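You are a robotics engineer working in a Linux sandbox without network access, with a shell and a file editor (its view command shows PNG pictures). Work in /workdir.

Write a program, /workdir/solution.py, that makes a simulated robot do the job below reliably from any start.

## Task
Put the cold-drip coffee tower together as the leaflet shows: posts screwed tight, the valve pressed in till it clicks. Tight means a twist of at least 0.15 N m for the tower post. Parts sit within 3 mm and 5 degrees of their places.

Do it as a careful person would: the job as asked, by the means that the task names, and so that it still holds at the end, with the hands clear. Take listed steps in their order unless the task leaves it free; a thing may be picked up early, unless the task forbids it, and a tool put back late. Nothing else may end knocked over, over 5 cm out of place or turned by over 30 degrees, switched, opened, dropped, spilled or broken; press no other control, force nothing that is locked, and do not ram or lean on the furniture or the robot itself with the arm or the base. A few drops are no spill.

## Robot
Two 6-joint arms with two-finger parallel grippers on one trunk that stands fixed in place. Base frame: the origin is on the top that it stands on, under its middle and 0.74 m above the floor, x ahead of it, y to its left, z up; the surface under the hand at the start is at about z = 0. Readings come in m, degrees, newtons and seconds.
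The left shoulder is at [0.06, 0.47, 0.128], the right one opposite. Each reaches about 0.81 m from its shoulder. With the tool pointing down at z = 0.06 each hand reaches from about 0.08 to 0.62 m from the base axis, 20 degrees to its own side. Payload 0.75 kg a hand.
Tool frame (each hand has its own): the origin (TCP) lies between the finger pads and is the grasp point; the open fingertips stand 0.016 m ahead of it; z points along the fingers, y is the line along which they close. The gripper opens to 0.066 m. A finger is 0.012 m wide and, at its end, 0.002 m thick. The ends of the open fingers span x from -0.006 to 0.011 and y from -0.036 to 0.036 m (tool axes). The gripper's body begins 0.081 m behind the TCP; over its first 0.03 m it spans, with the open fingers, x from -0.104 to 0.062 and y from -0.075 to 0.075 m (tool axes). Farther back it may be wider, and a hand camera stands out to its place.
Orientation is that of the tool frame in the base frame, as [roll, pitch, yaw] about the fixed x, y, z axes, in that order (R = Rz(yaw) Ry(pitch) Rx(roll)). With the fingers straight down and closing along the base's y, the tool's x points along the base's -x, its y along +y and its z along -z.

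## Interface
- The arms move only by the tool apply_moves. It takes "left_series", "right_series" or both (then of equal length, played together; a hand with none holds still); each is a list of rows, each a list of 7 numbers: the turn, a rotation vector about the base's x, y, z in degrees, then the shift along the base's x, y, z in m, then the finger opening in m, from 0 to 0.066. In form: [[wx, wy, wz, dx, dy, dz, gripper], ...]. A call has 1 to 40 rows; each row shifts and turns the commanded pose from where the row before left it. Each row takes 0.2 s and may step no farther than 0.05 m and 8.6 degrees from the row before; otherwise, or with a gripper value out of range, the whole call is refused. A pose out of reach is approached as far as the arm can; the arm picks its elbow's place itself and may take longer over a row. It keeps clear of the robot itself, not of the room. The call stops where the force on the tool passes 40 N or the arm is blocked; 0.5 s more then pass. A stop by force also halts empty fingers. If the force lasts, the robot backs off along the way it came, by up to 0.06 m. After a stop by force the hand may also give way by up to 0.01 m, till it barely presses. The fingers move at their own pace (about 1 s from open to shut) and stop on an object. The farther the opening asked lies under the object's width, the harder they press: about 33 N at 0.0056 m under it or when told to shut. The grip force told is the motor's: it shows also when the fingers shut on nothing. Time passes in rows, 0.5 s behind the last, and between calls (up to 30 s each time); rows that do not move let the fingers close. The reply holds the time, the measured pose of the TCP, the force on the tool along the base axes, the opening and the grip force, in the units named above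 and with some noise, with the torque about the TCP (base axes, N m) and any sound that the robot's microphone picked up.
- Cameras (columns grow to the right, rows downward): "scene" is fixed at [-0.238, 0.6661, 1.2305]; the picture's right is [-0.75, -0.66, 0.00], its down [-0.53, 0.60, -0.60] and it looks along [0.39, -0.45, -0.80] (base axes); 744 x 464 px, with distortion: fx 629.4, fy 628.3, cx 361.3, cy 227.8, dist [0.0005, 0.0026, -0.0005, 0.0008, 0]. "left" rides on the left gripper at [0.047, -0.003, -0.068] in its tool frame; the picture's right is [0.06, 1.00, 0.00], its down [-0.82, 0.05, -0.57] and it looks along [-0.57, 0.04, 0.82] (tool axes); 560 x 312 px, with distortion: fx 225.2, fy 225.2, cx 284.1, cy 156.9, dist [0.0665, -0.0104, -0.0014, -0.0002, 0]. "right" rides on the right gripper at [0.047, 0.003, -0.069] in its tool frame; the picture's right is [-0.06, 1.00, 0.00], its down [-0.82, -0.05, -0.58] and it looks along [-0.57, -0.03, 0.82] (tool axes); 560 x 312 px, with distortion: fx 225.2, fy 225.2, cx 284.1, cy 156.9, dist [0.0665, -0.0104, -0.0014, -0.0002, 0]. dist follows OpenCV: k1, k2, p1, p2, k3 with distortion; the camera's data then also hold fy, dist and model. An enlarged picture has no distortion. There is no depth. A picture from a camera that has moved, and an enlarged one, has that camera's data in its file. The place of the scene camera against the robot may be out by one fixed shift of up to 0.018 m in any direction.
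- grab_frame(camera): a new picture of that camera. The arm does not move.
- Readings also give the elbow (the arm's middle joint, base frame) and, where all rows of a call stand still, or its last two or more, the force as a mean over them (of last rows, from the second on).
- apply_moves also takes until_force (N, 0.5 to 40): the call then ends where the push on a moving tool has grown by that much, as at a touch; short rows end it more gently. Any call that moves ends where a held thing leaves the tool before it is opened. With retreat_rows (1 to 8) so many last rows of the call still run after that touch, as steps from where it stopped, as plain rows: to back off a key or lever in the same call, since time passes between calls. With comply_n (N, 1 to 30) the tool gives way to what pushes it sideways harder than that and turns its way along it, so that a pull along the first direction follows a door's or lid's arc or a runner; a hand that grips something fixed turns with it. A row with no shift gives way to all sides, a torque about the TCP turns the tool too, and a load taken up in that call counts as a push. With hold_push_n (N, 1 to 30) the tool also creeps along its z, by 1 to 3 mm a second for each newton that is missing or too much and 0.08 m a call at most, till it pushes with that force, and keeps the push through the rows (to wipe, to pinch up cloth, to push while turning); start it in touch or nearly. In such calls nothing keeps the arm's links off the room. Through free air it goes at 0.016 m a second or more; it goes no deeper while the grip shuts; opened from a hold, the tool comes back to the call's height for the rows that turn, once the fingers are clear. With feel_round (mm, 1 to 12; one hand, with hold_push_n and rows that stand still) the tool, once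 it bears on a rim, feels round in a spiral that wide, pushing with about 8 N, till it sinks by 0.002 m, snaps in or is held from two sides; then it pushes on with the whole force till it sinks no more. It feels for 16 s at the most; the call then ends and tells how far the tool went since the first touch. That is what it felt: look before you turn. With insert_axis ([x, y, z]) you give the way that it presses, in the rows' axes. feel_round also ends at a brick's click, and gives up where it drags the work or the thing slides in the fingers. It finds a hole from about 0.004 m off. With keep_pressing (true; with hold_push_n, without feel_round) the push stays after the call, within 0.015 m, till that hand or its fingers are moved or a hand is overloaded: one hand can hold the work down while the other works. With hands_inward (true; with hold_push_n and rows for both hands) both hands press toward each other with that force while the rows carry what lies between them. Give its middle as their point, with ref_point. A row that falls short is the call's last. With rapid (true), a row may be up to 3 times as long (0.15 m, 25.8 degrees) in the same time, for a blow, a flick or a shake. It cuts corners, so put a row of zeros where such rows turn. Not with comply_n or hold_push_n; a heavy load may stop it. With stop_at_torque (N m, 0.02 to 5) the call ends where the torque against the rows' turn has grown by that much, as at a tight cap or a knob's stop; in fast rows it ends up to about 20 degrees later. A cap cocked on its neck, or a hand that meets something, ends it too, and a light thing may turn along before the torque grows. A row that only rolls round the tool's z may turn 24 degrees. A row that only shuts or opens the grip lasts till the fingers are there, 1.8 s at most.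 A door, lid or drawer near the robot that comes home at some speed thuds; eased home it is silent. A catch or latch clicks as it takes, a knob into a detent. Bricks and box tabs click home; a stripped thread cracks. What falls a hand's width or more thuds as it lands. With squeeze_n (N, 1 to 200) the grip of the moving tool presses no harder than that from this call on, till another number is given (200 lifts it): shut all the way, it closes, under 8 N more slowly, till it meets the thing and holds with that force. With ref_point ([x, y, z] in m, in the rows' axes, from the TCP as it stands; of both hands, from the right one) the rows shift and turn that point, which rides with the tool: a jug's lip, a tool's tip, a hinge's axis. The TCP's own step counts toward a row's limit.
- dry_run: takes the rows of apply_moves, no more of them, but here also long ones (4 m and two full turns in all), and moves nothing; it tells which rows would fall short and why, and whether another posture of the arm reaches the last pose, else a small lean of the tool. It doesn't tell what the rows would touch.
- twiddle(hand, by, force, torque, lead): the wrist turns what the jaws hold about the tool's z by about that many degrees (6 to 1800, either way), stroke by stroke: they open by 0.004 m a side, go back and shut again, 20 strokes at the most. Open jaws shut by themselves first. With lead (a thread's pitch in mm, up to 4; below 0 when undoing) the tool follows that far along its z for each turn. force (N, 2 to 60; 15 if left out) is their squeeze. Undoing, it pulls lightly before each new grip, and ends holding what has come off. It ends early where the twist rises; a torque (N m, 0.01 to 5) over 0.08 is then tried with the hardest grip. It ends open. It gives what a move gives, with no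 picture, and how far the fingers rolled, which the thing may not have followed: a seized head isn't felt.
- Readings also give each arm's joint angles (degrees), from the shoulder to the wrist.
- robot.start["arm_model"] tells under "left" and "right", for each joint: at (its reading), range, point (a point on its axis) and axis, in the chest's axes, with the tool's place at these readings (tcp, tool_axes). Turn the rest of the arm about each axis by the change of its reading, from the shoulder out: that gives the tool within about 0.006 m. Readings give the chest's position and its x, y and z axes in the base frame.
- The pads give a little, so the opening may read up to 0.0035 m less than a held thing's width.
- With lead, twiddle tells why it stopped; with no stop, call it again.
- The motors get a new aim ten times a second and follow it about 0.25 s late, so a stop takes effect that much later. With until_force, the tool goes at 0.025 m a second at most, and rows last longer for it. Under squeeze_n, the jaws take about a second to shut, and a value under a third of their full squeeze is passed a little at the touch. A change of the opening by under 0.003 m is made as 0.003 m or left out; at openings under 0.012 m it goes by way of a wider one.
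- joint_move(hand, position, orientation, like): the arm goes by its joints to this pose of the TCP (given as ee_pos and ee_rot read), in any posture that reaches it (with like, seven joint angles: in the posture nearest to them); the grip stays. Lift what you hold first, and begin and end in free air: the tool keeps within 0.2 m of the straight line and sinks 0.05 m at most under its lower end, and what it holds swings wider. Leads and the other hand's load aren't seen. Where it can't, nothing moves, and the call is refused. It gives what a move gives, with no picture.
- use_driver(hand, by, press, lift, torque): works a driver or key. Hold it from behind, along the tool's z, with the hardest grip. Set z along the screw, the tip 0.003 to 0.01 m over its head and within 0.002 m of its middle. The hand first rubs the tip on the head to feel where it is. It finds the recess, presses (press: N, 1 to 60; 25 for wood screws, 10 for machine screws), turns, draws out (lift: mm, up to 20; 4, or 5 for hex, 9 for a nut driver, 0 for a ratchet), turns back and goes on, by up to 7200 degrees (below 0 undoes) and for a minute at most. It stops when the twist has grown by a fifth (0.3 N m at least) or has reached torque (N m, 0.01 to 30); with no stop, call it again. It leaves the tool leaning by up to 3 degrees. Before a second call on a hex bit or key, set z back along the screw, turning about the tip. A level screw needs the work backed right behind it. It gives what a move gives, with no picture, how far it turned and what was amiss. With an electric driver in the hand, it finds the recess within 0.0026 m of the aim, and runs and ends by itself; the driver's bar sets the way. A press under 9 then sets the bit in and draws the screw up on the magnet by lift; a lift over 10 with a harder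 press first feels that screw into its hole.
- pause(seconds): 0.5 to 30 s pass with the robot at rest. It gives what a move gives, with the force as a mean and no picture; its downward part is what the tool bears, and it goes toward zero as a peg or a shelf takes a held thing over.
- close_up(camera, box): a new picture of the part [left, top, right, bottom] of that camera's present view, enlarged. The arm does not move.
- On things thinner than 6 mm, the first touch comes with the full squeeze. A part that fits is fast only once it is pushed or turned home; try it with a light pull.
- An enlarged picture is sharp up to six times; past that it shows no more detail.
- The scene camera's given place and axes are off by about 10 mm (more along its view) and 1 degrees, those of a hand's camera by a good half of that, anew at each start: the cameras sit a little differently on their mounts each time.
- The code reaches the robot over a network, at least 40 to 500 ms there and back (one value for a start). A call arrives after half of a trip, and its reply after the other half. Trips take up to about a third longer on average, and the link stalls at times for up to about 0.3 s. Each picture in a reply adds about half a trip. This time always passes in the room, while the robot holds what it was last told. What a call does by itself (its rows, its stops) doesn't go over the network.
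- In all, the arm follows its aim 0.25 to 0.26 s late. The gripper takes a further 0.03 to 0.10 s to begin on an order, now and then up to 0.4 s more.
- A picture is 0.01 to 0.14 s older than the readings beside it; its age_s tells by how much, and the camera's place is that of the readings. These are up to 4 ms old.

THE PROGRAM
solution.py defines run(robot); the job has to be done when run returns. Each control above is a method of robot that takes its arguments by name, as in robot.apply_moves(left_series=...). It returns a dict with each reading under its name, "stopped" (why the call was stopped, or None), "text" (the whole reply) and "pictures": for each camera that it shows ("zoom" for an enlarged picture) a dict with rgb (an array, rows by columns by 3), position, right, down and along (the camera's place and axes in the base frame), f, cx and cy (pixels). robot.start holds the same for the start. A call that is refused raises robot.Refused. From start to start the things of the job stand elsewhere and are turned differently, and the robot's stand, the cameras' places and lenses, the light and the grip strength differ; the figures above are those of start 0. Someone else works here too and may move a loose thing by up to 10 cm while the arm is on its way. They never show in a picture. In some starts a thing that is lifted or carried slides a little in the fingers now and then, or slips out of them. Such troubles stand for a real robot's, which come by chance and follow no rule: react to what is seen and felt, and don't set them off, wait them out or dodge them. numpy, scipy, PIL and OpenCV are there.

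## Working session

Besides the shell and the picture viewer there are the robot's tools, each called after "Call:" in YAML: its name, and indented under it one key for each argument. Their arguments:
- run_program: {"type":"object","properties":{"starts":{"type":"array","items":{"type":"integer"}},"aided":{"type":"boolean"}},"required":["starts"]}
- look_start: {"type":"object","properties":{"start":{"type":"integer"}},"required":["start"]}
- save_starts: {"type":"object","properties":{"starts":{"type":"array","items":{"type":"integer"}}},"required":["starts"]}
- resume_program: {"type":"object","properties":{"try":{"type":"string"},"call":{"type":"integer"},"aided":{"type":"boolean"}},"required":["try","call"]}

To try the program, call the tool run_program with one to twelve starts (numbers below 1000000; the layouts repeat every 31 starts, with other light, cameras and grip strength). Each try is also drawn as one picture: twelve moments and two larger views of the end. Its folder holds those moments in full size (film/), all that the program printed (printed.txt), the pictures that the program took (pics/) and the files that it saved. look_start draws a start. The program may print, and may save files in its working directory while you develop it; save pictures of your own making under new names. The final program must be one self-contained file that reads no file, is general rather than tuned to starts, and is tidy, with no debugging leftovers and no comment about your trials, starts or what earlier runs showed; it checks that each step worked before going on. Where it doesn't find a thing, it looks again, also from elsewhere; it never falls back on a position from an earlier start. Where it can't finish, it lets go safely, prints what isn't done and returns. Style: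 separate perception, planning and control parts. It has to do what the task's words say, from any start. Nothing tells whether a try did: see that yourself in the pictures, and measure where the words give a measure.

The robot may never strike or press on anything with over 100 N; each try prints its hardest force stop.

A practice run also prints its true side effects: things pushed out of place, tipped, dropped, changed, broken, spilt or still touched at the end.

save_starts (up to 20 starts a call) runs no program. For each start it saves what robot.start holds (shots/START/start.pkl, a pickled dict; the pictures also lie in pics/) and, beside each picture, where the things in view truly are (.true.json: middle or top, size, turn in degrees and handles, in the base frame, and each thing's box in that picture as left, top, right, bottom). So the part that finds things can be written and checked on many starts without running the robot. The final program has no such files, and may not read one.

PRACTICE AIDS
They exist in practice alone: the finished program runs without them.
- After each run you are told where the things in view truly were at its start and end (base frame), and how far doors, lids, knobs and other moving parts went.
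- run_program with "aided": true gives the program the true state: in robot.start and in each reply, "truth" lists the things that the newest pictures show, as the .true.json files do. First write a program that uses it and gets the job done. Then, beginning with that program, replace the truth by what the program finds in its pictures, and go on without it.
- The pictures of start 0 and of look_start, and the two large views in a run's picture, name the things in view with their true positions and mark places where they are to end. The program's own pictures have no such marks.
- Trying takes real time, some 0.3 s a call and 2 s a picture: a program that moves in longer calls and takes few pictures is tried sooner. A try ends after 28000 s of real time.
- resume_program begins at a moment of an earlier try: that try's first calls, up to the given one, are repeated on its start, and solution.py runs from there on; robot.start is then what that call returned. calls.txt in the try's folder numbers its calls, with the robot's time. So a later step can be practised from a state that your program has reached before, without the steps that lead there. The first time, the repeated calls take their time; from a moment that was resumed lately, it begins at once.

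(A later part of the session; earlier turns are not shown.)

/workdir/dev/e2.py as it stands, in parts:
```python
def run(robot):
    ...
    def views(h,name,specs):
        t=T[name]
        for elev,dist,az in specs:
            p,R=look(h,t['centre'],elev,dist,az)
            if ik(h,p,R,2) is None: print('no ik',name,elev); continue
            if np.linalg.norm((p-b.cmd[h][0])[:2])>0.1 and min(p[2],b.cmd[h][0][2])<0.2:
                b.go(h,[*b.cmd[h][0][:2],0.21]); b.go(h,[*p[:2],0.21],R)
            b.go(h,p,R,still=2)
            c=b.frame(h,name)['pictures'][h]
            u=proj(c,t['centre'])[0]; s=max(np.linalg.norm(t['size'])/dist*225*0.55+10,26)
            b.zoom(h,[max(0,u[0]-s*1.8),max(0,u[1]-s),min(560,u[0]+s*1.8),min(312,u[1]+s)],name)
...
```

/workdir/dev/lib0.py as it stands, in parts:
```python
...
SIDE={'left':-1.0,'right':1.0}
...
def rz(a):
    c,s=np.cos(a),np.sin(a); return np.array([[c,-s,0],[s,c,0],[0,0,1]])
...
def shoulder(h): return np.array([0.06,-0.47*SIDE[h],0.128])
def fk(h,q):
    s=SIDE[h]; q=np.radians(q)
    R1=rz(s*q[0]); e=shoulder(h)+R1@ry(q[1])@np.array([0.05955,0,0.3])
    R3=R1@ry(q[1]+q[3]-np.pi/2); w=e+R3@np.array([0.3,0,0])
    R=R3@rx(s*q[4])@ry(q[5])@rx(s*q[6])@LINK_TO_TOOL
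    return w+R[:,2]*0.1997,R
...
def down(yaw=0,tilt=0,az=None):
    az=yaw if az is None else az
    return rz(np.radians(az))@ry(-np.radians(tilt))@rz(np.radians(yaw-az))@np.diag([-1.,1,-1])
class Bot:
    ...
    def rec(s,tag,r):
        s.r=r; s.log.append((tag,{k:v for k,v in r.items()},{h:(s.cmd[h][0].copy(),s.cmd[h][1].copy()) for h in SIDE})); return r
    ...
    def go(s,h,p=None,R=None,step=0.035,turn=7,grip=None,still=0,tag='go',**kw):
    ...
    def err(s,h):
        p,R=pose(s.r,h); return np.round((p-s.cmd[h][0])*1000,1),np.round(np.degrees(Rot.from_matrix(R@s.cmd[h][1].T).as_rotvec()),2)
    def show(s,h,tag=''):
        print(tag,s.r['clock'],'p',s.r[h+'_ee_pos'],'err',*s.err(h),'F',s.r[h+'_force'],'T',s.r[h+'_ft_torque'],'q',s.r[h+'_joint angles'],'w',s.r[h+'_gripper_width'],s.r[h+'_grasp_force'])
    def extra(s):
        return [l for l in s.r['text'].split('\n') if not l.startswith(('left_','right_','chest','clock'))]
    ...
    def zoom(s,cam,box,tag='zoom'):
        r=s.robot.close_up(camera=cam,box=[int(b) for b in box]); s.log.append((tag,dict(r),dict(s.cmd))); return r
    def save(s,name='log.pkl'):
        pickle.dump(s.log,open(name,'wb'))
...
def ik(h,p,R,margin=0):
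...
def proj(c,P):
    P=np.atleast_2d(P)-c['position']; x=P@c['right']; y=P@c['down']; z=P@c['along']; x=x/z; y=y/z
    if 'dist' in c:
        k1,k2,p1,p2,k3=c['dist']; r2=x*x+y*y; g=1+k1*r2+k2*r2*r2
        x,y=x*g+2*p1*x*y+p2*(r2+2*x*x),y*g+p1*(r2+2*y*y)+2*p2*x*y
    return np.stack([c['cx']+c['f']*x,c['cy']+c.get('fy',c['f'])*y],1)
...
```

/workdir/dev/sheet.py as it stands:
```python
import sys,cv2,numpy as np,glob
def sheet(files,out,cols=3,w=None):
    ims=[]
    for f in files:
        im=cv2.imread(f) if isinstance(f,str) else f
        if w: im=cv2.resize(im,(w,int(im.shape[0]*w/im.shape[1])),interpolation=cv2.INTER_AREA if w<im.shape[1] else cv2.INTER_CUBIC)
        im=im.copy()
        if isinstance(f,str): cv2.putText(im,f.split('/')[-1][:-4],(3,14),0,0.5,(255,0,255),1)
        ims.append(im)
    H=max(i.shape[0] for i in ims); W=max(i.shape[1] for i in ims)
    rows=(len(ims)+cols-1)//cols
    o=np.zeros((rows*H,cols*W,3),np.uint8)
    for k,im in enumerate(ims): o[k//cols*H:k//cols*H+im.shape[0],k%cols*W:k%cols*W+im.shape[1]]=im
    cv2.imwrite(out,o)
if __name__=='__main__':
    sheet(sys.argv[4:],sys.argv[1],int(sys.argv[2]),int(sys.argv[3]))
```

View /workdir/tmp/a.png

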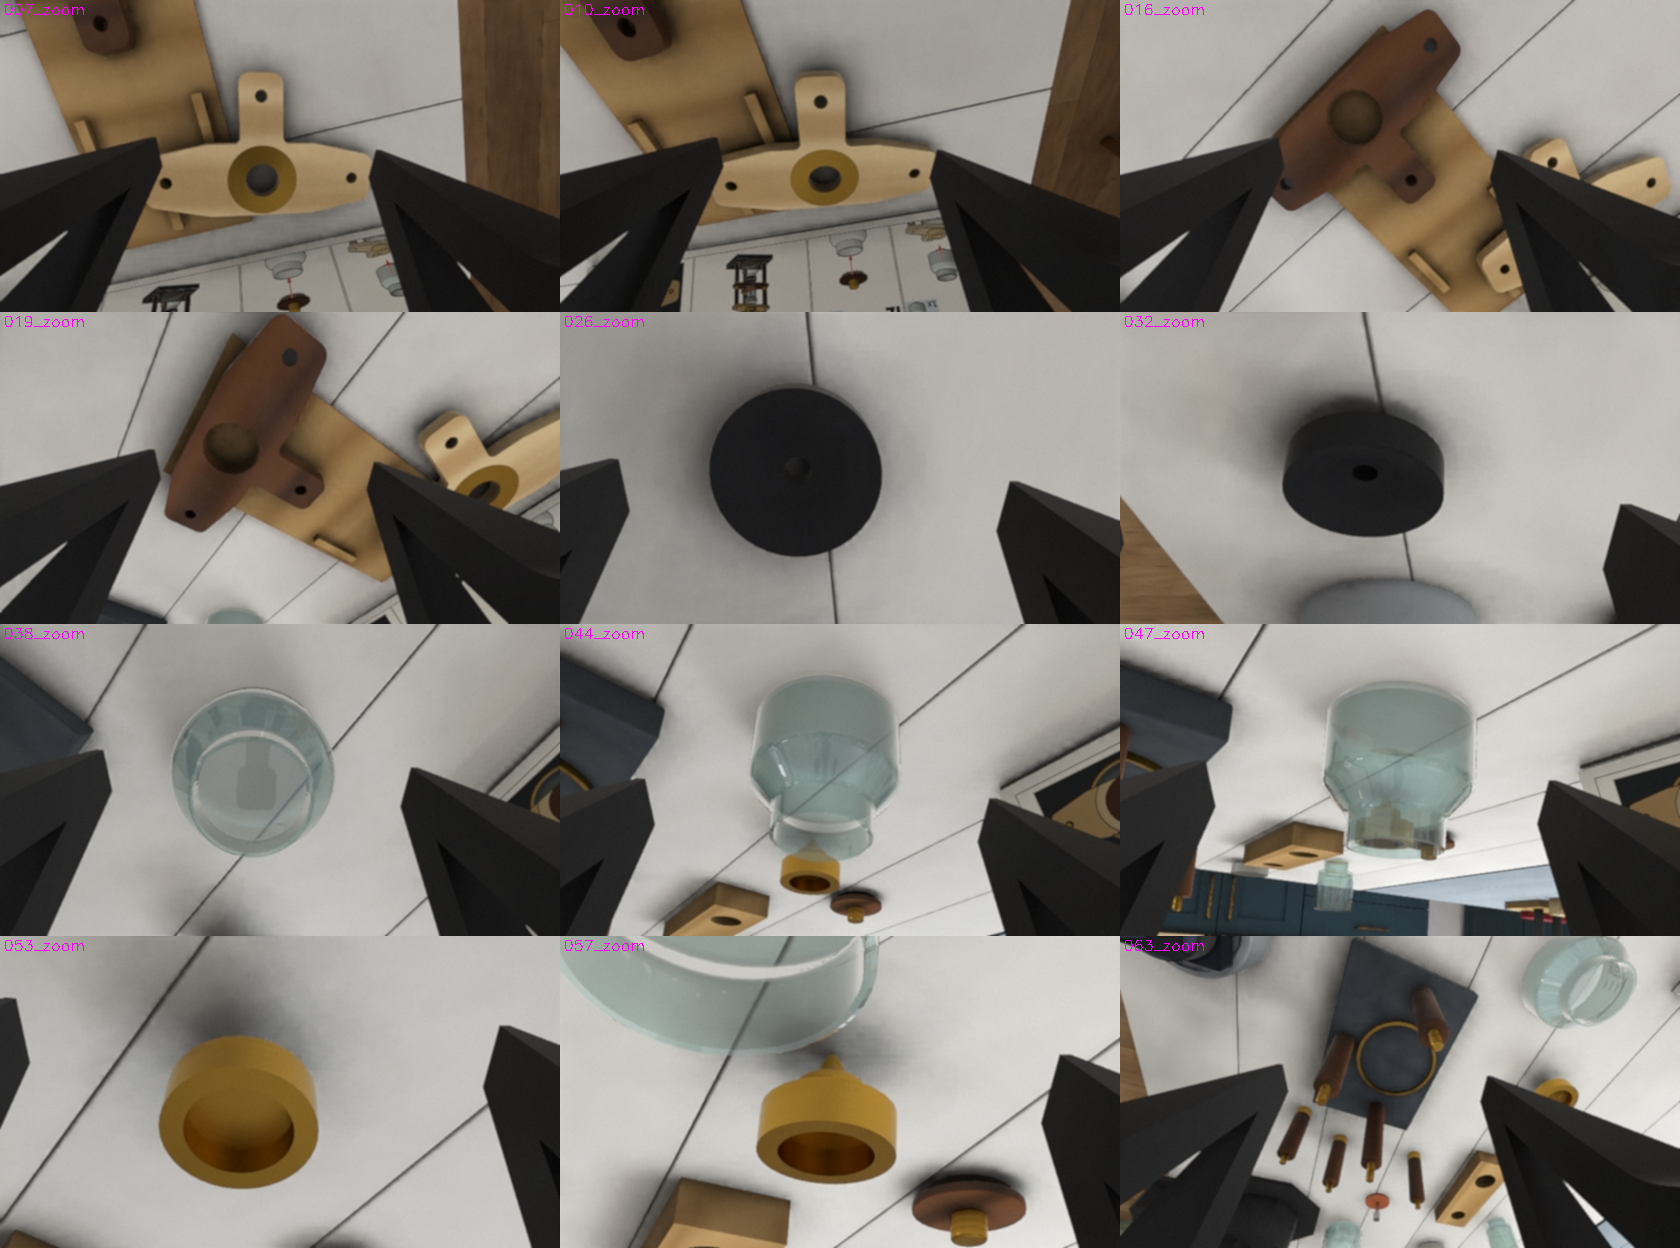

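View /workdir/tmp/b.png

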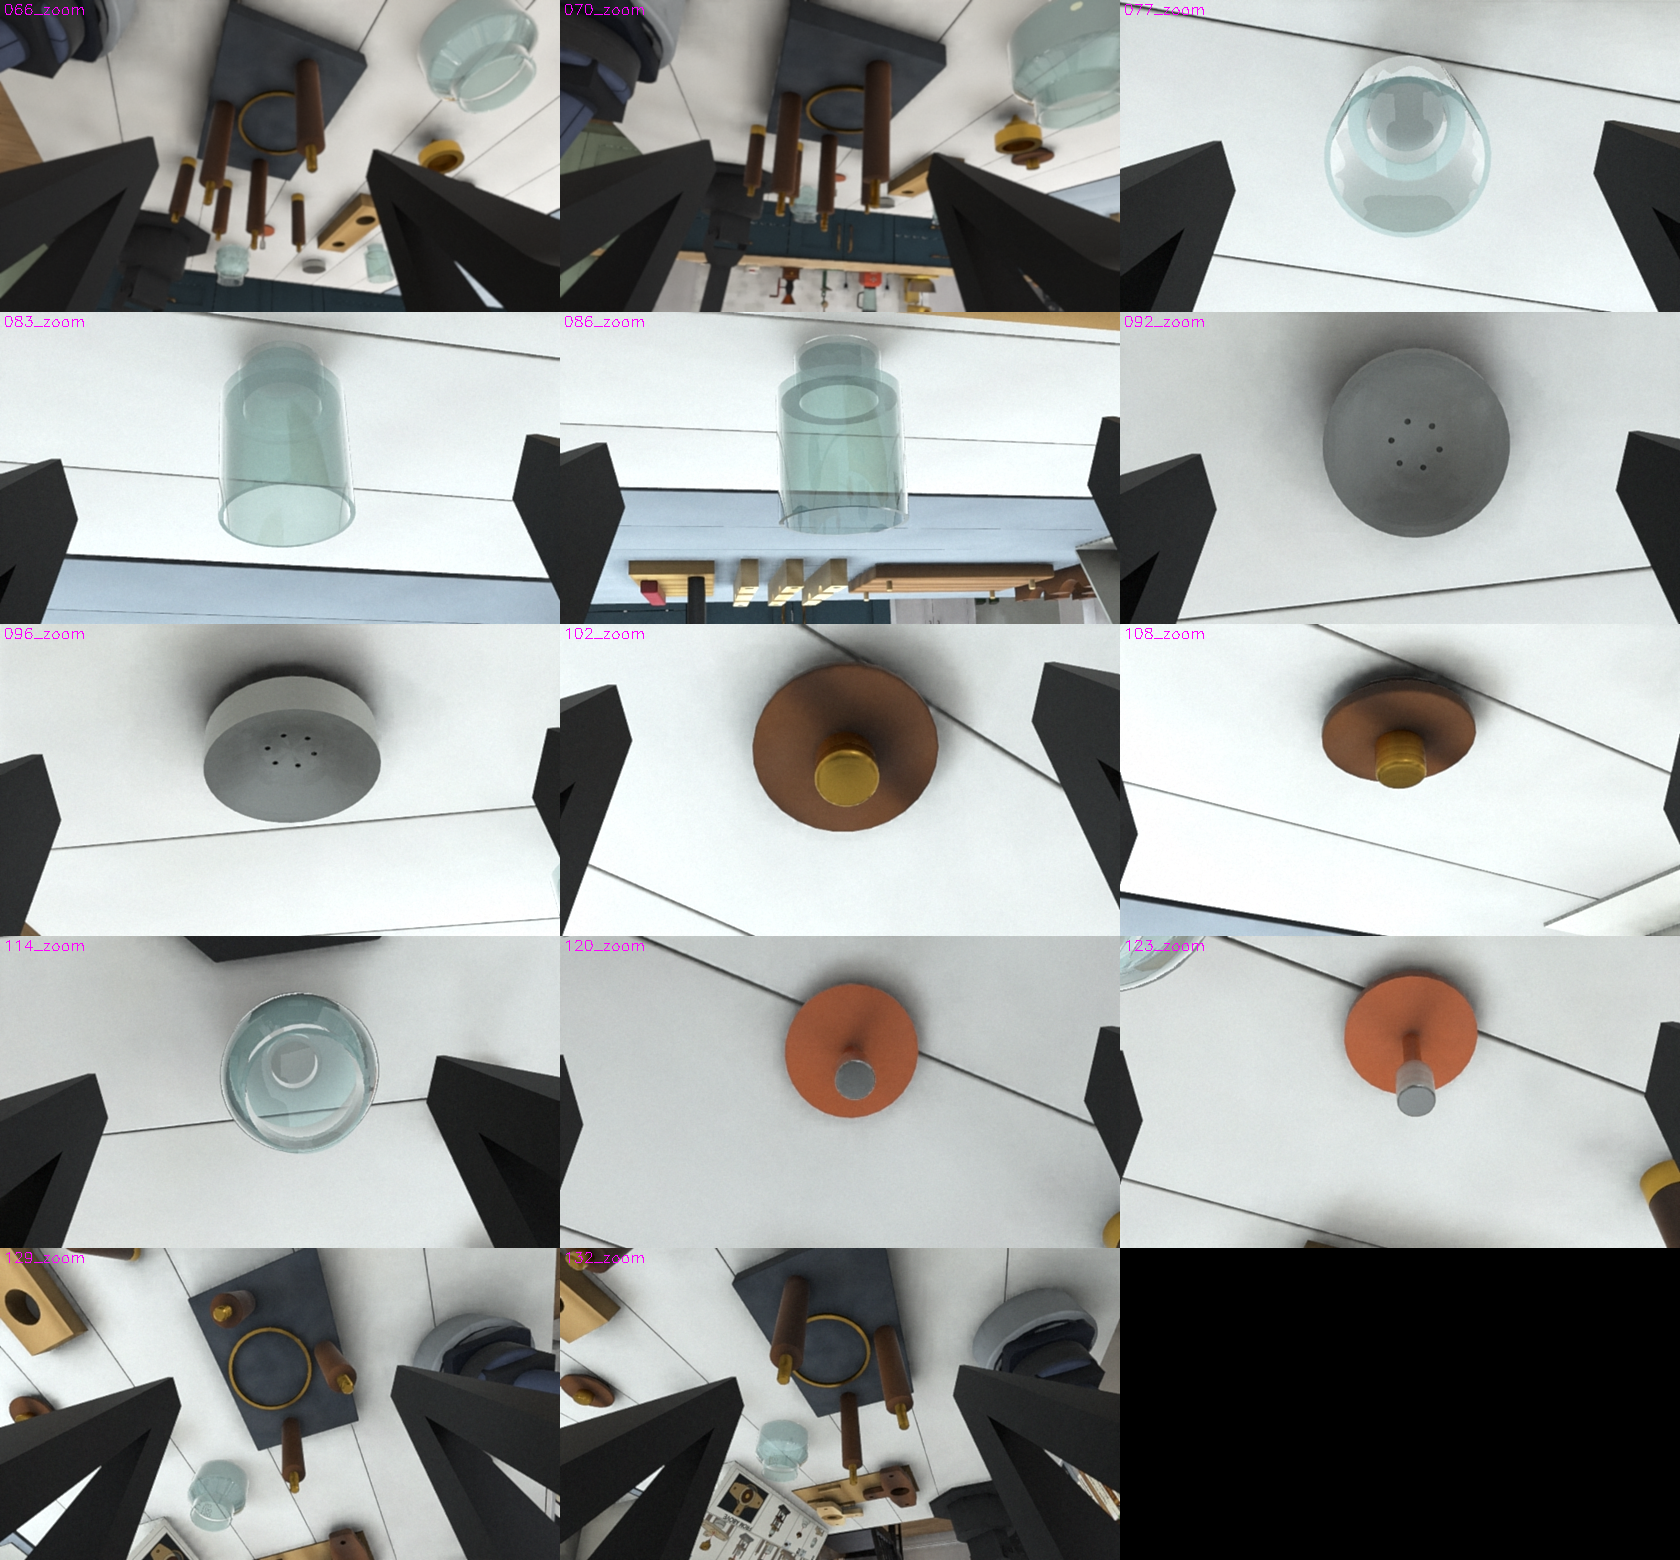

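```bash
cd /workdir; ls . dev runs tmp; cat runs/005*/calls.txt | tail -3
```

```text
.:
dev
pics
runs
shots
solution.py
start0
tmp

dev:
e1.py
e2.py
lib0.py
sheet.py

runs:
002_start0
003_start4
004_start0
005_start0

tmp:
a.png
b.png
leaf.py
leaflet.png
m0.png
m12.png
m16.png
m4.png
m8.png
truths.txt
110 124.2 s apply_moves
111 124.4 s grab_frame
112 124.8 s close_up
```

```bash
cd /workdir; python3 dev/sheet.py tmp/a.png 4 480 $(for i in 8 9 10 11 12 13 14 15 16 17 18 19; do echo shots/$i/pics/000_scene.png; done)
```

```text
(no output)
```

View /workdir/tmp/a.png

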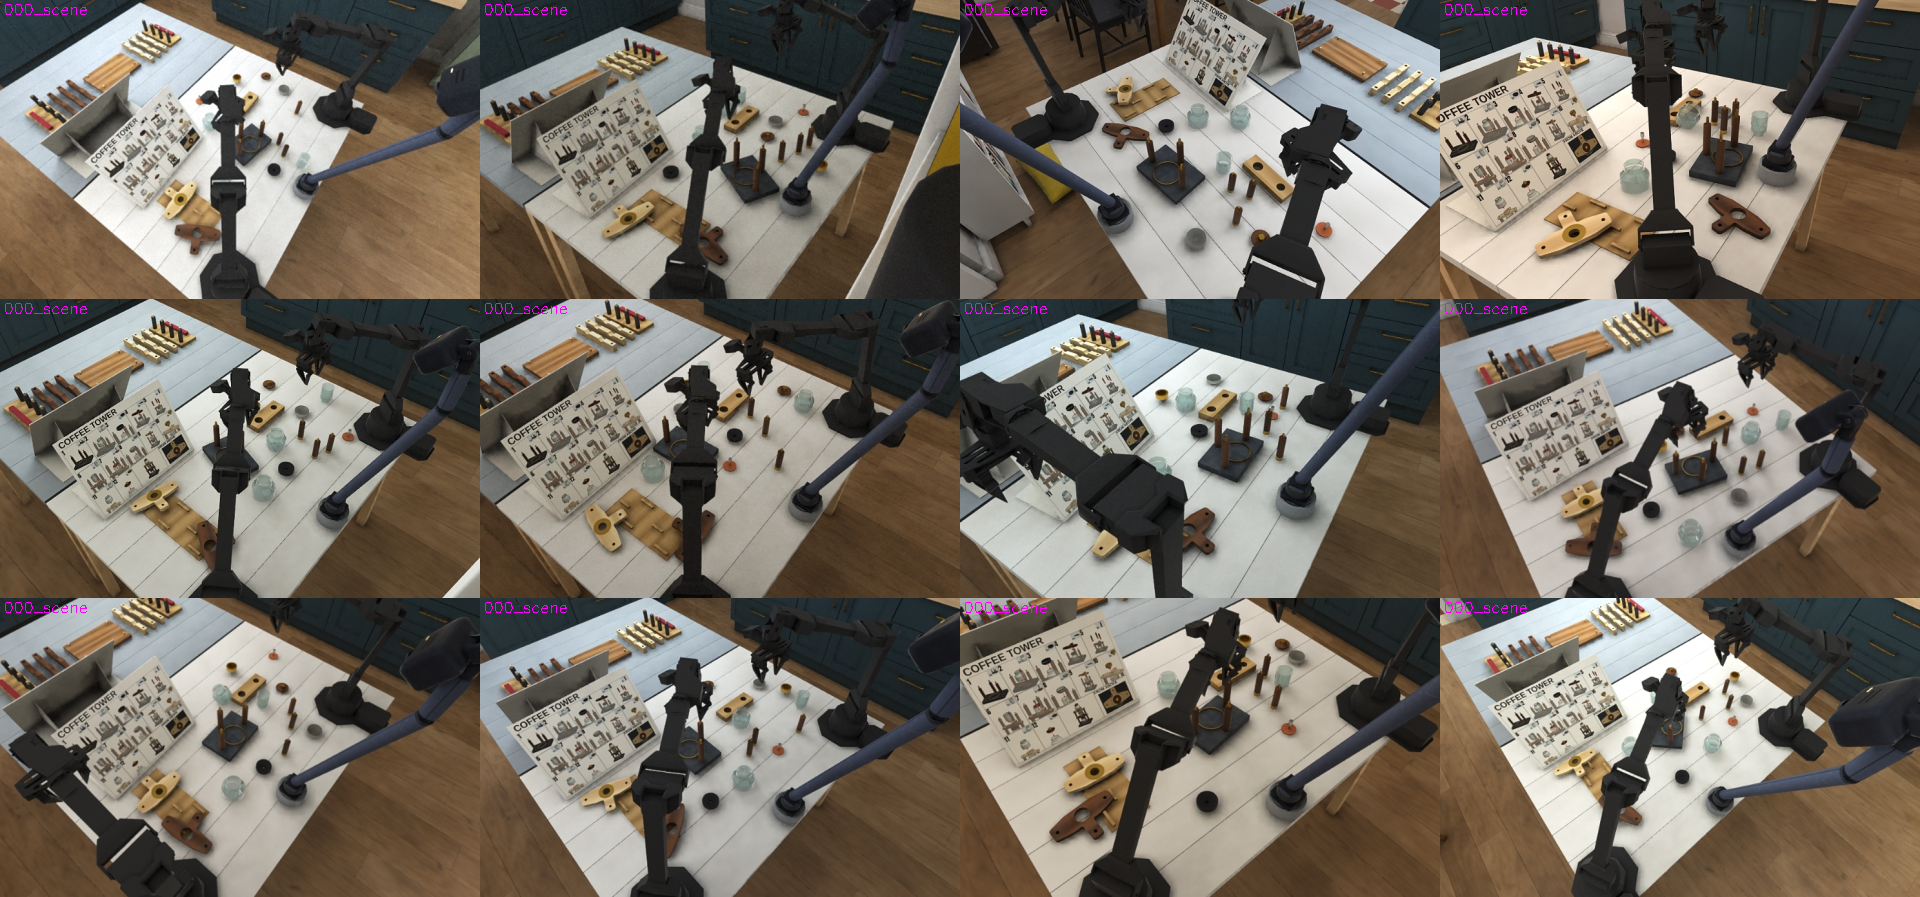

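```bash
mkdir -p /workdir/src; cd /workdir; cat > dev/geo0.py <<'EOF'
import numpy as np, cv2, pickle
from scipy.spatial.transform import Rotation as Rot
def T_(R=None,p=(0,0,0)):
    T=np.eye(4); T[:3,3]=p
    if R is not None: T[:3,:3]=R
    return T
def tw(v): return T_(Rot.from_rotvec(v[3:6]).as_matrix(),v[:3])
def untw(T): return np.r_[T[:3,3],Rot.from_matrix(T[:3,:3]).as_rotvec()]
def inv(T): return T_(T[:3,:3].T,-T[:3,:3].T@T[:3,3])
def app(T,P): return P@T[:3,:3].T+T[:3,3]
def RZ(d): return Rot.from_euler('z',d,degrees=True).as_matrix()
class View:
    def __init__(s,c):
        s.rgb=c['rgb']; s.f=c['f']; s.c=np.array([c['cx'],c['cy']])
        U,_,V=np.linalg.svd(np.stack([c['right'],c['down'],c['along']],1))
        s.T=T_(U@V,c['position']); s.img=cv2.GaussianBlur(s.rgb.astype(np.float32),(0,0),0.7)
    def px(s,P): return s.c+s.f*P[:,:2]/P[:,2:]
    def sample(s,u):
        u=u.astype(np.float32); return cv2.remap(s.img,u[...,0],u[...,1],cv2.INTER_CUBIC,borderMode=cv2.BORDER_REPLICATE)
class Lathe:
    def __init__(s,prof,at=(0,0),clear=False,n=48):
        s.p=np.array(prof,float)/1000; s.at=np.array([*at,0])/1000; s.clear=clear; s.n=n
    def edges(s,eye):
        e=eye-s.at; P=[];D=[];N=[];ok=[]
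        d=np.diff(s.p,axis=0); nr=np.stack([d[:,1],-d[:,0]],1); nr/=np.linalg.norm(nr,axis=1)[:,None]
        a=(np.arange(s.n)+.5)*2*np.pi/s.n; c,si=np.cos(a),np.sin(a)
        for i,(r,z) in enumerate(s.p):
            if r<1e-5: continue
            m=nr[max(i-1,0)]+nr[min(i,len(nr)-1)]; m=m/np.linalg.norm(m)
            P.append(np.stack([r*c,r*si,z+0*c],1)); D.append(np.stack([-si,c,0*c],1)); N.append(np.stack([m[0]*c,m[0]*si,m[1]+0*c],1)); ok.append(np.ones(s.n,bool))
        rho=np.hypot(e[0],e[1]); ph=np.arctan2(e[1],e[0])
        for i in range(len(d)):
            if nr[i,0]<0.2: continue
            k=(s.p[i,0]-nr[i,1]/nr[i,0]*(e[2]-s.p[i,1]))/rho
            t=(np.arange(10)+.5)/10; q=s.p[i]+t[:,None]*d[i]
            for sg in (1,-1):
                b=ph+sg*np.arccos(np.clip(k,-1,1)); u=np.array([np.cos(b),np.sin(b)])
                P.append(np.c_[q[:,:1]*u,q[:,1]]); D.append(np.tile(np.r_[d[i,0]*u,d[i,1]]/np.linalg.norm(d[i]),(10,1))); N.append(np.tile(np.r_[nr[i,0]*u,nr[i,1]],(10,1))); ok.append(np.full(10,abs(k)<1))
        return np.vstack(P)+s.at,np.vstack(D),np.vstack(N),np.concatenate(ok)
    def hit(s,o,d):
        o=(o-s.at)[:,None,:]; d=d[:,None,:]; a=s.p[:-1]; e=np.diff(s.p,axis=0); best=np.full(len(d),np.inf)
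        with np.errstate(all='ignore'):
            flat=np.abs(e[:,1])<1e-7; k=np.where(flat,0,e[:,0]/e[:,1]); r0=a[:,0]+k*(o[...,2]-a[:,1]); kd=k*d[...,2]
            A=d[...,0]**2+d[...,1]**2-kd**2; B=o[...,0]*d[...,0]+o[...,1]*d[...,1]-r0*kd; C=o[...,0]**2+o[...,1]**2-r0**2
            root=np.sqrt(B*B-A*C)
            for t in ((-B-root)/A,(-B+root)/A):
                t=np.where(flat,(a[:,1]-o[...,2])/d[...,2],t); X=o+t[...,None]*d
                u=np.where(flat,(np.hypot(X[...,0],X[...,1])-a[:,0])/e[:,0],(X[...,2]-a[:,1])/e[:,1])
                best=np.minimum(best,np.where((t>0)&(u>=0)&(u<=1),t,np.inf).min(1))
        return best
class Slab:
    def __init__(s,poly,z0,z1,holes=(),n=None):
        s.p=np.array(poly,float)/1000; s.z=(z0/1000,z1/1000); s.holes=np.array(holes,float).reshape(-1,3)/1000; s.clear=False
        s.n=n or [12]*len(poly)
    def edges(s,eye):
        P=[];D=[];N=[]
        for a,b,n in zip(s.p,np.roll(s.p,-1,0),s.n):
            if not n: continue
            t=(np.arange(n)+.5)/n; q=a+t[:,None]*(b-a); u=(b-a)/np.linalg.norm(b-a)
            for z,sg in zip(s.z,(-1,1)):
                P.append(np.c_[q,z+0*t]); D.append(np.tile([*u,0],(n,1))); N.append(np.tile([u[1],-u[0],sg],(n,1))*.7)
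        a=np.arange(24)*2*np.pi/24; c,si=np.cos(a),np.sin(a)
        for x,y,r in s.holes:
            P.append(np.stack([x+r*c,y+r*si,s.z[1]+0*c],1)); D.append(np.stack([-si,c,0*c],1)); N.append(np.stack([-c,-si,1+0*c],1)*.7)
        P=np.vstack(P); return P,np.vstack(D),np.vstack(N),np.ones(len(P),bool)
    def inside(s,X):
        a=s.p; b=np.roll(a,-1,0); x,y=X[:,:1],X[:,1:2]
        with np.errstate(all='ignore'):
            m=((a[:,1]>y)!=(b[:,1]>y))&(x<a[:,0]+(y-a[:,1])*(b[:,0]-a[:,0])/(b[:,1]-a[:,1]))
        return (m.sum(1)%2==1)&np.all(np.hypot(x-s.holes[:,0],y-s.holes[:,1])>s.holes[:,2],1)
    def hit(s,o,d):
        best=np.full(len(d),np.inf)
        for z in np.linspace(*s.z,5):
            t=(z-o[:,2])/d[:,2]; best=np.minimum(best,np.where((t>0)&s.inside(o+t[:,None]*d),t,np.inf))
        return best
def outline(prims,eye):
    E=[p.edges(eye) for p in prims]; return [np.concatenate([e[k] for e in E]) for k in range(4)]
def visible(prims,eye,P,N,clear_blocks=False):
    o=P+N*0.0003; d=eye-o; v=np.ones(len(P),bool)
    for p in prims:
        if clear_blocks or not p.clear: v&=p.hit(o,d)>1
    return v
def peaks(view,u,n,L):
    t=np.arange(-L-1,L+1.01,0.5); tg=np.stack([-n[:,1],n[:,0]],1)
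    I=sum(view.sample(u[:,None]+t[None,:,None]*n[:,None]+k*tg[:,None]) for k in (-1.2,0,1.2))/3
    I=np.sqrt(np.maximum(I,0)+8)*20
    g=np.linalg.norm(I[:,2:]-I[:,:-2],axis=2); t=t[1:-1]
    m=(g[:,1:-1]>g[:,:-2])&(g[:,1:-1]>=g[:,2:]); den=np.minimum(g[:,:-2]-2*g[:,1:-1]+g[:,2:],-1e-6)
    return t[1:-1]+0.5*np.clip(0.5*(g[:,:-2]-g[:,2:])/den,-.5,.5),np.where(m,g[:,1:-1],0)
def fit(pairs,x0,sig,sigmas=(4,2,1,0.7,0.5),g0=8,free=None,**kw):
    """pairs(x) -> list of (view, prims, T_cam_obj)."""
    x=np.array(x0,float); x0=x.copy(); sig=np.array(sig,float); idx=[i for i in range(len(x)) if sig[i]>0]
    for sg in sigmas:
        cur=pairs(x); data=[]
        for v,pr,T in cur:
            eye=inv(T)[:3,3]; P,D,N,ok=outline(pr,eye); ok&=visible(pr,eye,P,N,**kw); Pc=app(T,P); u=v.px(Pc)
            ok&=(Pc[:,2]>0.02)&np.all((u>3)&(u<np.array(v.rgb.shape[1::-1])-4),1)
            if getattr(v,'mask',None) is not None:
                ui=np.clip(u,0,np.array(v.rgb.shape[1::-1])-1).astype(int); ok&=~v.mask[ui[:,1],ui[:,0]]
            d=v.px(app(T,P+1e-4*D))-u; n=np.stack([d[:,1],-d[:,0]],1)/np.linalg.norm(d,axis=1)[:,None]
            data.append((ok,u[ok],n[ok],*(peaks(v,u[ok],n[ok],np.ceil(3*sg+1)) if ok.any() else (np.zeros((0,1)),)*2)))
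        J=[np.zeros((dd[0].sum(),len(idx))) for dd in data]
        for j,i in enumerate(idx):
            y=x.copy(); h=sig[i]*1e-3; y[i]+=h
            for k,(v,pr,T) in enumerate(pairs(y)):
                if pr is cur[k][1] and np.array_equal(T,cur[k][2]): continue
                ok,u,n=data[k][:3]; P=outline(pr,inv(T)[:3,3])[0][ok]; J[k][:,j]=np.sum((v.px(app(T,P))-u)*n,1)/h
        J=np.vstack(J); t=np.vstack([np.pad(d[3],((0,0),(0,200-d[3].shape[1]))) for d in data]); g=np.vstack([np.pad(d[4],((0,0),(0,200-d[4].shape[1]))) for d in data]); s=g*g/(g*g+g0*g0)
        dx=np.zeros(len(idx))
        for it in range(6):
            pred=J@dx; w=s*np.exp(-0.5*((t-pred[:,None])/sg)**2); W=w.sum(1); tt=(w*t).sum(1)/(W+1e-9); W=W/(W+0.25)/sg**2
            H=J.T@(J*W[:,None])+np.diag(1/sig[idx]**2); dx=np.linalg.solve(H,J.T@(W*tt)-(x-x0)[idx]/sig[idx]**2)
        x[idx]+=dx
    sd=np.zeros(len(x)); sd[idx]=np.sqrt(np.diag(np.linalg.inv(H)))
    return x,sd,(float(np.mean(W*sg**2)),float(np.sqrt(np.sum(W*(tt-J@dx)**2)/W.sum())))
def draw(v,items,k=2,**kw):
    im=cv2.resize(v.rgb[:,:,::-1],None,fx=k,fy=k,interpolation=cv2.INTER_CUBIC)
    for pr,T in items:
        eye=inv(T)[:3,3]; P,D,N,ok=outline(pr,eye); ok&=visible(pr,eye,P,N,**kw); Pc=app(T,P[ok])
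        for u in v.px(Pc[Pc[:,2]>0.01]): cv2.circle(im,tuple(int(round(a*8)) for a in (u+.5)*k-.5),8,(255,0,255),-1,cv2.LINE_AA,3)
    return im
def coarse(v,pr,T,rng=25,scales=(1,)):
    eye=inv(T)[:3,3]; P,D,N,ok=outline(pr,eye); ok&=visible(pr,eye,P,N); u=v.px(app(T,P[ok])); d=v.px(app(T,(P+1e-4*D)[ok]))-u; n=np.stack([d[:,1],-d[:,0]],1)/np.linalg.norm(d,axis=1)[:,None]
    I=cv2.GaussianBlur(np.sqrt(v.img+8)*20,(0,0),1.2); gx=cv2.Sobel(I,-1,1,0)/8; gy=cv2.Sobel(I,-1,0,1)/8; best=(-1,)
    A=np.stack([(gx*gx).sum(2),(gx*gy).sum(2),(gy*gy).sum(2)],2); S=np.array([(a,b) for a in range(-rng,rng+1,2) for b in range(-rng,rng+1,2)],np.float32)
    for sc in scales:
        U=((u-u.mean(0))*sc+u.mean(0))[None].astype(np.float32)+S[:,None]; a=cv2.remap(A,U[...,0],U[...,1],cv2.INTER_LINEAR)
        g=a[...,0]*n[:,0]**2+2*a[...,1]*n[:,0]*n[:,1]+a[...,2]*n[:,1]**2; sco=(g/(0.7*(a[...,0]+a[...,2])+25)).mean(1); i=sco.argmax()
        if sco[i]>best[0]: best=(sco[i],S[i],sc)
    c=app(T,P[ok]).mean(0); c2=c/best[2]; c2[:2]+=best[1]/v.f*c2[2]
    return T_(None,c2-c)@T
def zooms(run):
    L=pickle.load(open(f'/workdir/runs/{run}/log.pkl','rb')); out=[]; last=None
    for tag,r,cmd in L:
        if 'clock' in r: last=r
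        if 'zoom' in r['pictures']:
            v=View(r['pictures']['zoom']); v.tag=tag; v.r=last; v.truth=r.get('truth'); v.cmd=cmd; out.append(v)
    return out
EOF
cat > tmp/fb.py <<'EOF'
import sys; sys.path.insert(0,'dev')
from geo0 import *; from sheet import sheet
V=[v for v in zooms('005_start0') if v.tag=='coffee tower base']
names='y0 h px py pr pz sr sz r0 r1 rh'.split()
d0=[-53,20,72,62,11,128,4,146,43,46,24]
def base(d):
    y0,h,px,py,pr,pz,sr,sz,r0,r1,rh=d
    post=[(pr,h),(pr,pz),(sr,pz),(sr,sz),(0,sz)]
    return [Slab([(-95,y0),(95,y0),(95,y0+133),(-95,y0+133)],0,h),Lathe([(r1,h),(r1,rh),(r0,rh),(r0,h)])]+[Lathe(post,a,n=16) for a in ((px,0),(-px,0),(0,py))]
To=T_(RZ(87),[0.187,-0.078,0])@T_(None,[0,-0.0135,0])
B=base(d0); Ts=[]
for v in V:
    T=coarse(v,B,inv(v.T)@To,30,(0.94,0.97,1,1.03,1.06))
    x,sd,q=fit(lambda x:[(v,B,T@tw(x))],np.zeros(6),[.01]*3+[.05]*3,(5,3,3,2,1,1)); Ts.append(T@tw(x)); print(q)
def pairs(x):
    b=base(x[:11]); return [(v,b,T@tw(x[11+6*i:17+6*i])) for i,(v,T) in enumerate(zip(V,Ts))]
x,sd,q=fit(pairs,d0+[0]*6*len(V),[3]*11+([.01]*3+[.05]*3)*len(V),(3,2,2,1,1,0.7,0.5))
print(q,{n:(round(a,2),round(b,2)) for n,a,b in zip(names,x.tolist(),sd.tolist())})
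sheet([draw(v,[(b,T)])[0:520,250:870] for v,b,T in pairs(x)],'tmp/a.png',3)
for v,b,T in pairs(x):
    e=untw(inv(v.T)@To@inv(T)); print(np.round(e[:3]*1000,1),np.round(np.degrees(e[3:]),2))
EOF
time python3 tmp/fb.py
```

```text
(0.6682346225046736, 0.6513014127040252)
(0.6556770945186101, 0.7180453165580624)
(0.6601964364236005, 0.673961491242026)
(0.7385524827228757, 0.5050813571588119)
(0.6982017113084028, 0.6011402592359972)
(0.5856388754455448, 0.43407911701288626) {'y0': (-53.35, 0.07), 'h': (22.09, 0.21), 'px': (72.63, 0.08), 'py': (62.93, 0.06), 'pr': (10.17, 0.03), 'pz': (123.51, 0.26), 'sr': (3.86, 0.02), 'sz': (144.17, 0.27), 'r0': (44.46, 0.05), 'r1': (44.57, 0.05), 'rh': (22.07, 0.21)}
[ 2.  -0.9  0.6] [-0.09  3.36 -0.41]
[ 5.  -3.8 -0.8] [-0.65  2.    0.65]
[ 4.7 -4.2 -2. ] [-0.45  0.5   0.54]
[ 3.6  1.8 12.1] [-2.35 -0.79 -0.29]
[ 2.5  2.  10.3] [-2.42 -0.35 -0.7 ]
real	0m5.072s
user	0m5.577s
sys	0m0.287s
```

View /workdir/tmp/a.png

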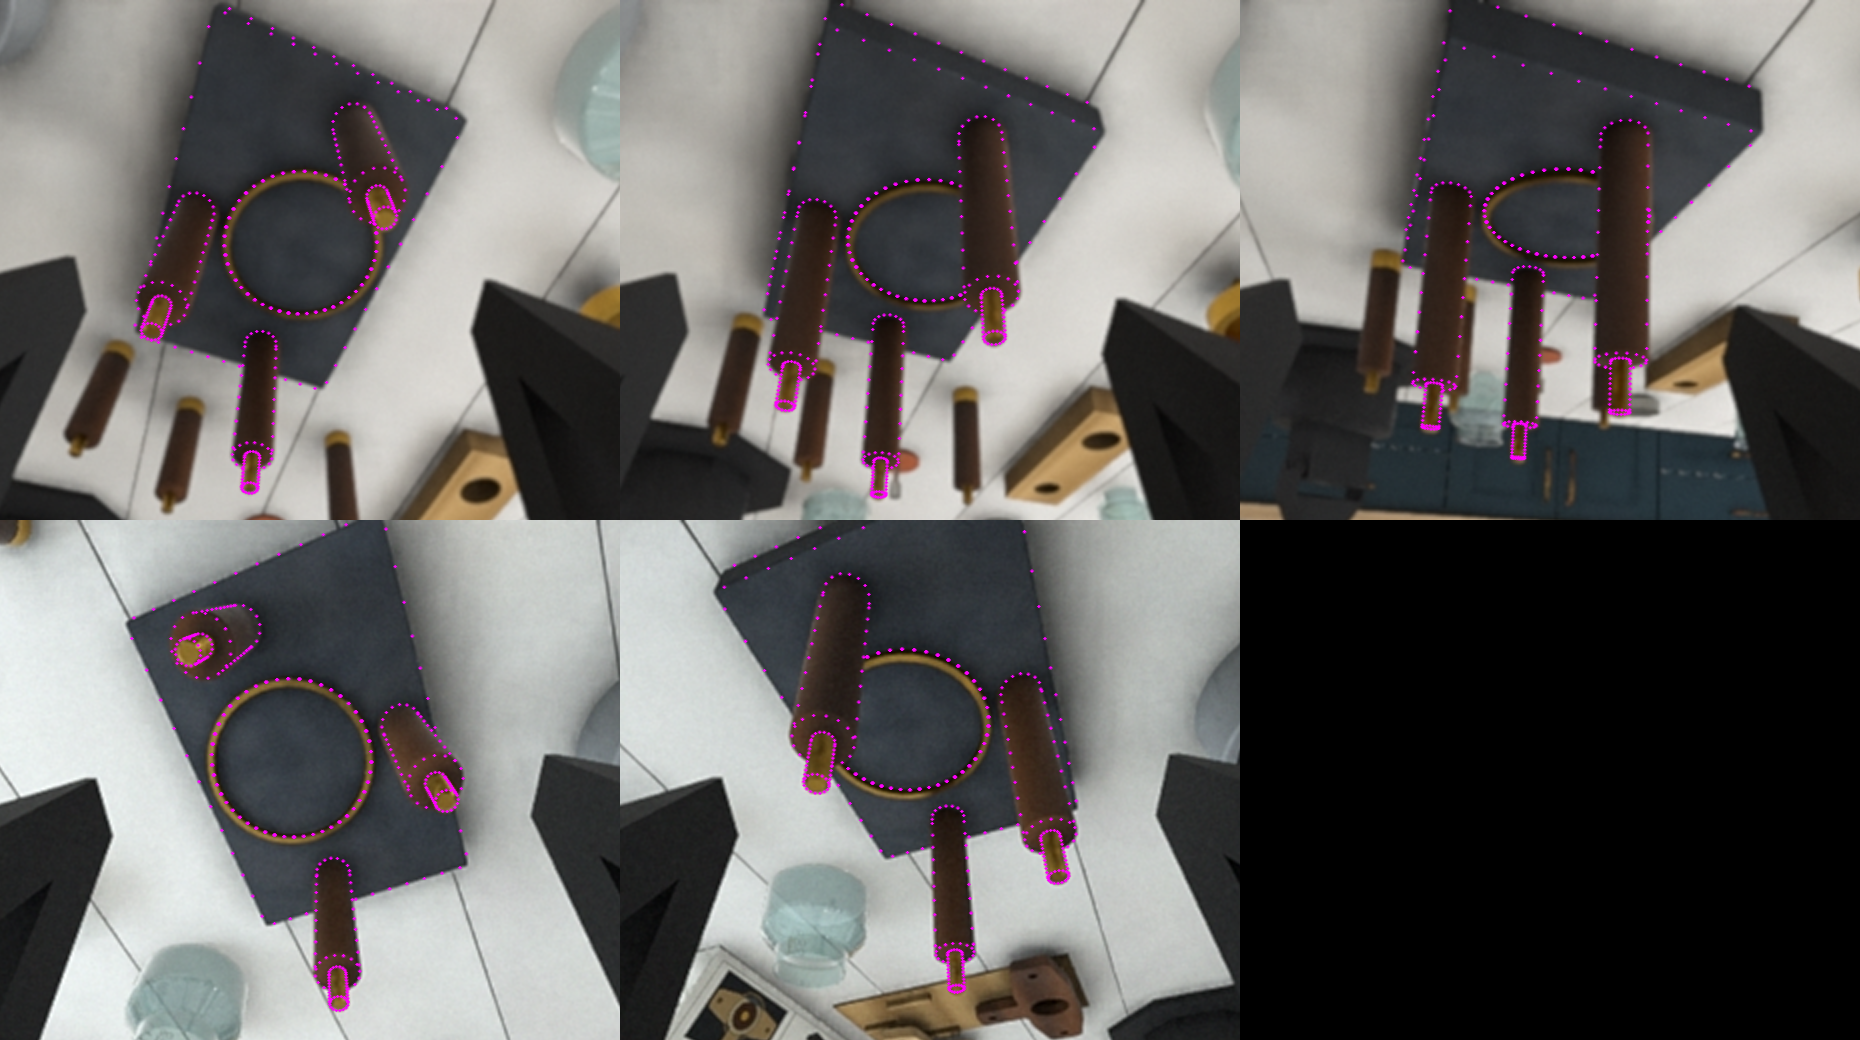

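```bash
cd /workdir; cat >> dev/lib0.py <<'EOF'
def path_rows(b,h,poses):
    rows=[]
    for p,R in poses:
        rows+=b.rows(h,p,R,0.045,8); b.cmd[h]=(np.array(p),R)
    return [[float(x) for x in r] for r in rows]
def play(b,h,rows,tag='play',**kw):
    for i in range(0,len(rows),40):
        r=b.rec(tag,b.robot.apply_moves(**{h+'_series':rows[i:i+40]},**kw))
        if r['stopped'] or 'reach' in r['text']: print('STOP',tag,r['stopped'],b.extra()); break
    return r
def jpath(h,q0,q1):
    n=int(max(np.abs(q1-q0)*np.array([1.6,1.8,0,1.5,1.2,1.2,1]))/6)+1
    return [fk(h,q0+(q1-q0)*(i+1)/n) for i in range(n)]
def goq(b,h,q,still=1):
    q0=ik(h,*b.cmd[h],-5)
    return play(b,h,path_rows(b,h,jpath(h,q0,np.array(q,float)))+[[0,0,0,0,0,0,b.grip[h]]]*still)
EOF
cat > dev/e3.py <<'EOF'
def run(robot):
    b=Bot(robot); rng=np.random.default_rng(1)
    T={t['name']:t for t in robot.start['truth']}
    c=np.array(T['coffee tower base']['centre'])
    park=[10,-30,0,100,0,100,0]
    for h in SIDE: goq(b,h,park)
    for h in SIDE:
        for g in (0.066,0.04,0.02,0.0):
            b.go(h,grip=g,still=3); b.zoom(h,[190-g*1500,110,370+g*1500,210],'finger')
        b.go(h,grip=0.066,still=2)
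        k=0
        while k<26:
            v=c-shoulder(h); az=np.degrees(np.arctan2(v[1],v[0]))
            q=np.array([SIDE[h]*az+rng.uniform(-35,35),rng.uniform(-40,60),0,rng.uniform(20,130),rng.uniform(-60,60)*(k%3>0),rng.uniform(20,122),rng.uniform(-165,165)])
            p,R=fk(h,q); cam=p+R@[0.047,0,-0.068]; al=R@[-0.42,0,0.91]; d=c-cam
            if not(0.2<np.linalg.norm(d)<0.36 and d@al/np.linalg.norm(d)>0.965): continue
            P=jpath(h,ik(h,*b.cmd[h],-5),q)
            if any(p_[2]<0.19 or (p_+R_@[-0.1,0,-0.1])[2]<0.19 or (p_+R_@[0.06,0,-0.08])[2]<0.19 or p_[0]<0.12 or (p_[0]>0.42 and p_[1]>0) for p_,R_ in P[2:]+P[-1:]): continue
            goq(b,h,q,2); b.zoom(h,[0,0,560,312],'cal'); k+=1
            if k in (3,9):
                for bx in ([190,40,330,118],[260,40,400,118],[190,100,330,178],[260,100,400,178]): b.zoom(h,bx,'tile')
            if k%5==0:
                p0,R0=b.cmd[h]
                for amp in (1,-1):
                    play(b,h,path_rows(b,h,[fk(h,q+amp*np.array([3,3,0,-3,3,3,3])),fk(h,q)])+[[0,0,0,0,0,0,0.066]]*2); b.zoom(h,[0,0,560,312],'cal')
                for rep in range(2):
                    A=np.array([1.3,1.1,0,1.1,1.2,1.3,1.0])
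                    ps=[fk(h,q+A*a*(-1)**(i+rep)) for i,a in enumerate(np.linspace(1.5,0.2,12))]+[fk(h,q)]
                    play(b,h,path_rows(b,h,ps)+[[0,0,0,0,0,0,0.066]]*2); print(h,'dither',*b.err(h),np.round(b.r[h+'_joint angles']-q,1))
                b.zoom(h,[0,0,560,312],'cal')
        goq(b,h,park)
    b.save()
    h='right'; y=np.radians(T['coffee tower base']['yaw']); o=c+rz(y)@[0,-0.0135,0]; post=o+rz(y)@[-0.072,0,0]
    print(post)
    b.go(h,[post[0],post[1],0.2],down(70)); b.go(h,[post[0],post[1],0.105],still=2); b.go(h,grip=0.0,still=3); b.show(h,'grip')
    b.go(h,b.cmd[h][0]+[0,0,0.025],step=0.005,still=3); b.show(h,'lift'); print(b.extra()); print([t for t in b.zoom(h,[0,0,560,312])['truth'] if 'base' in t['name']])
    b.go(h,b.cmd[h][0]+[0.06,0.03,0],down(110),step=0.01,turn=4,still=3); b.show(h,'drag'); print(b.extra()); print([t for t in b.zoom(h,[0,0,560,312])['truth'] if 'base' in t['name']])
    b.go(h,b.cmd[h][0]+[0,0,-0.025],step=0.005,still=3); b.go(h,grip=0.066,still=3); b.go(h,b.cmd[h][0]+[0,0,0.1])
    b.save()
EOF
cat dev/lib0.py dev/e3.py > solution.py
```

```text
(no output)
```

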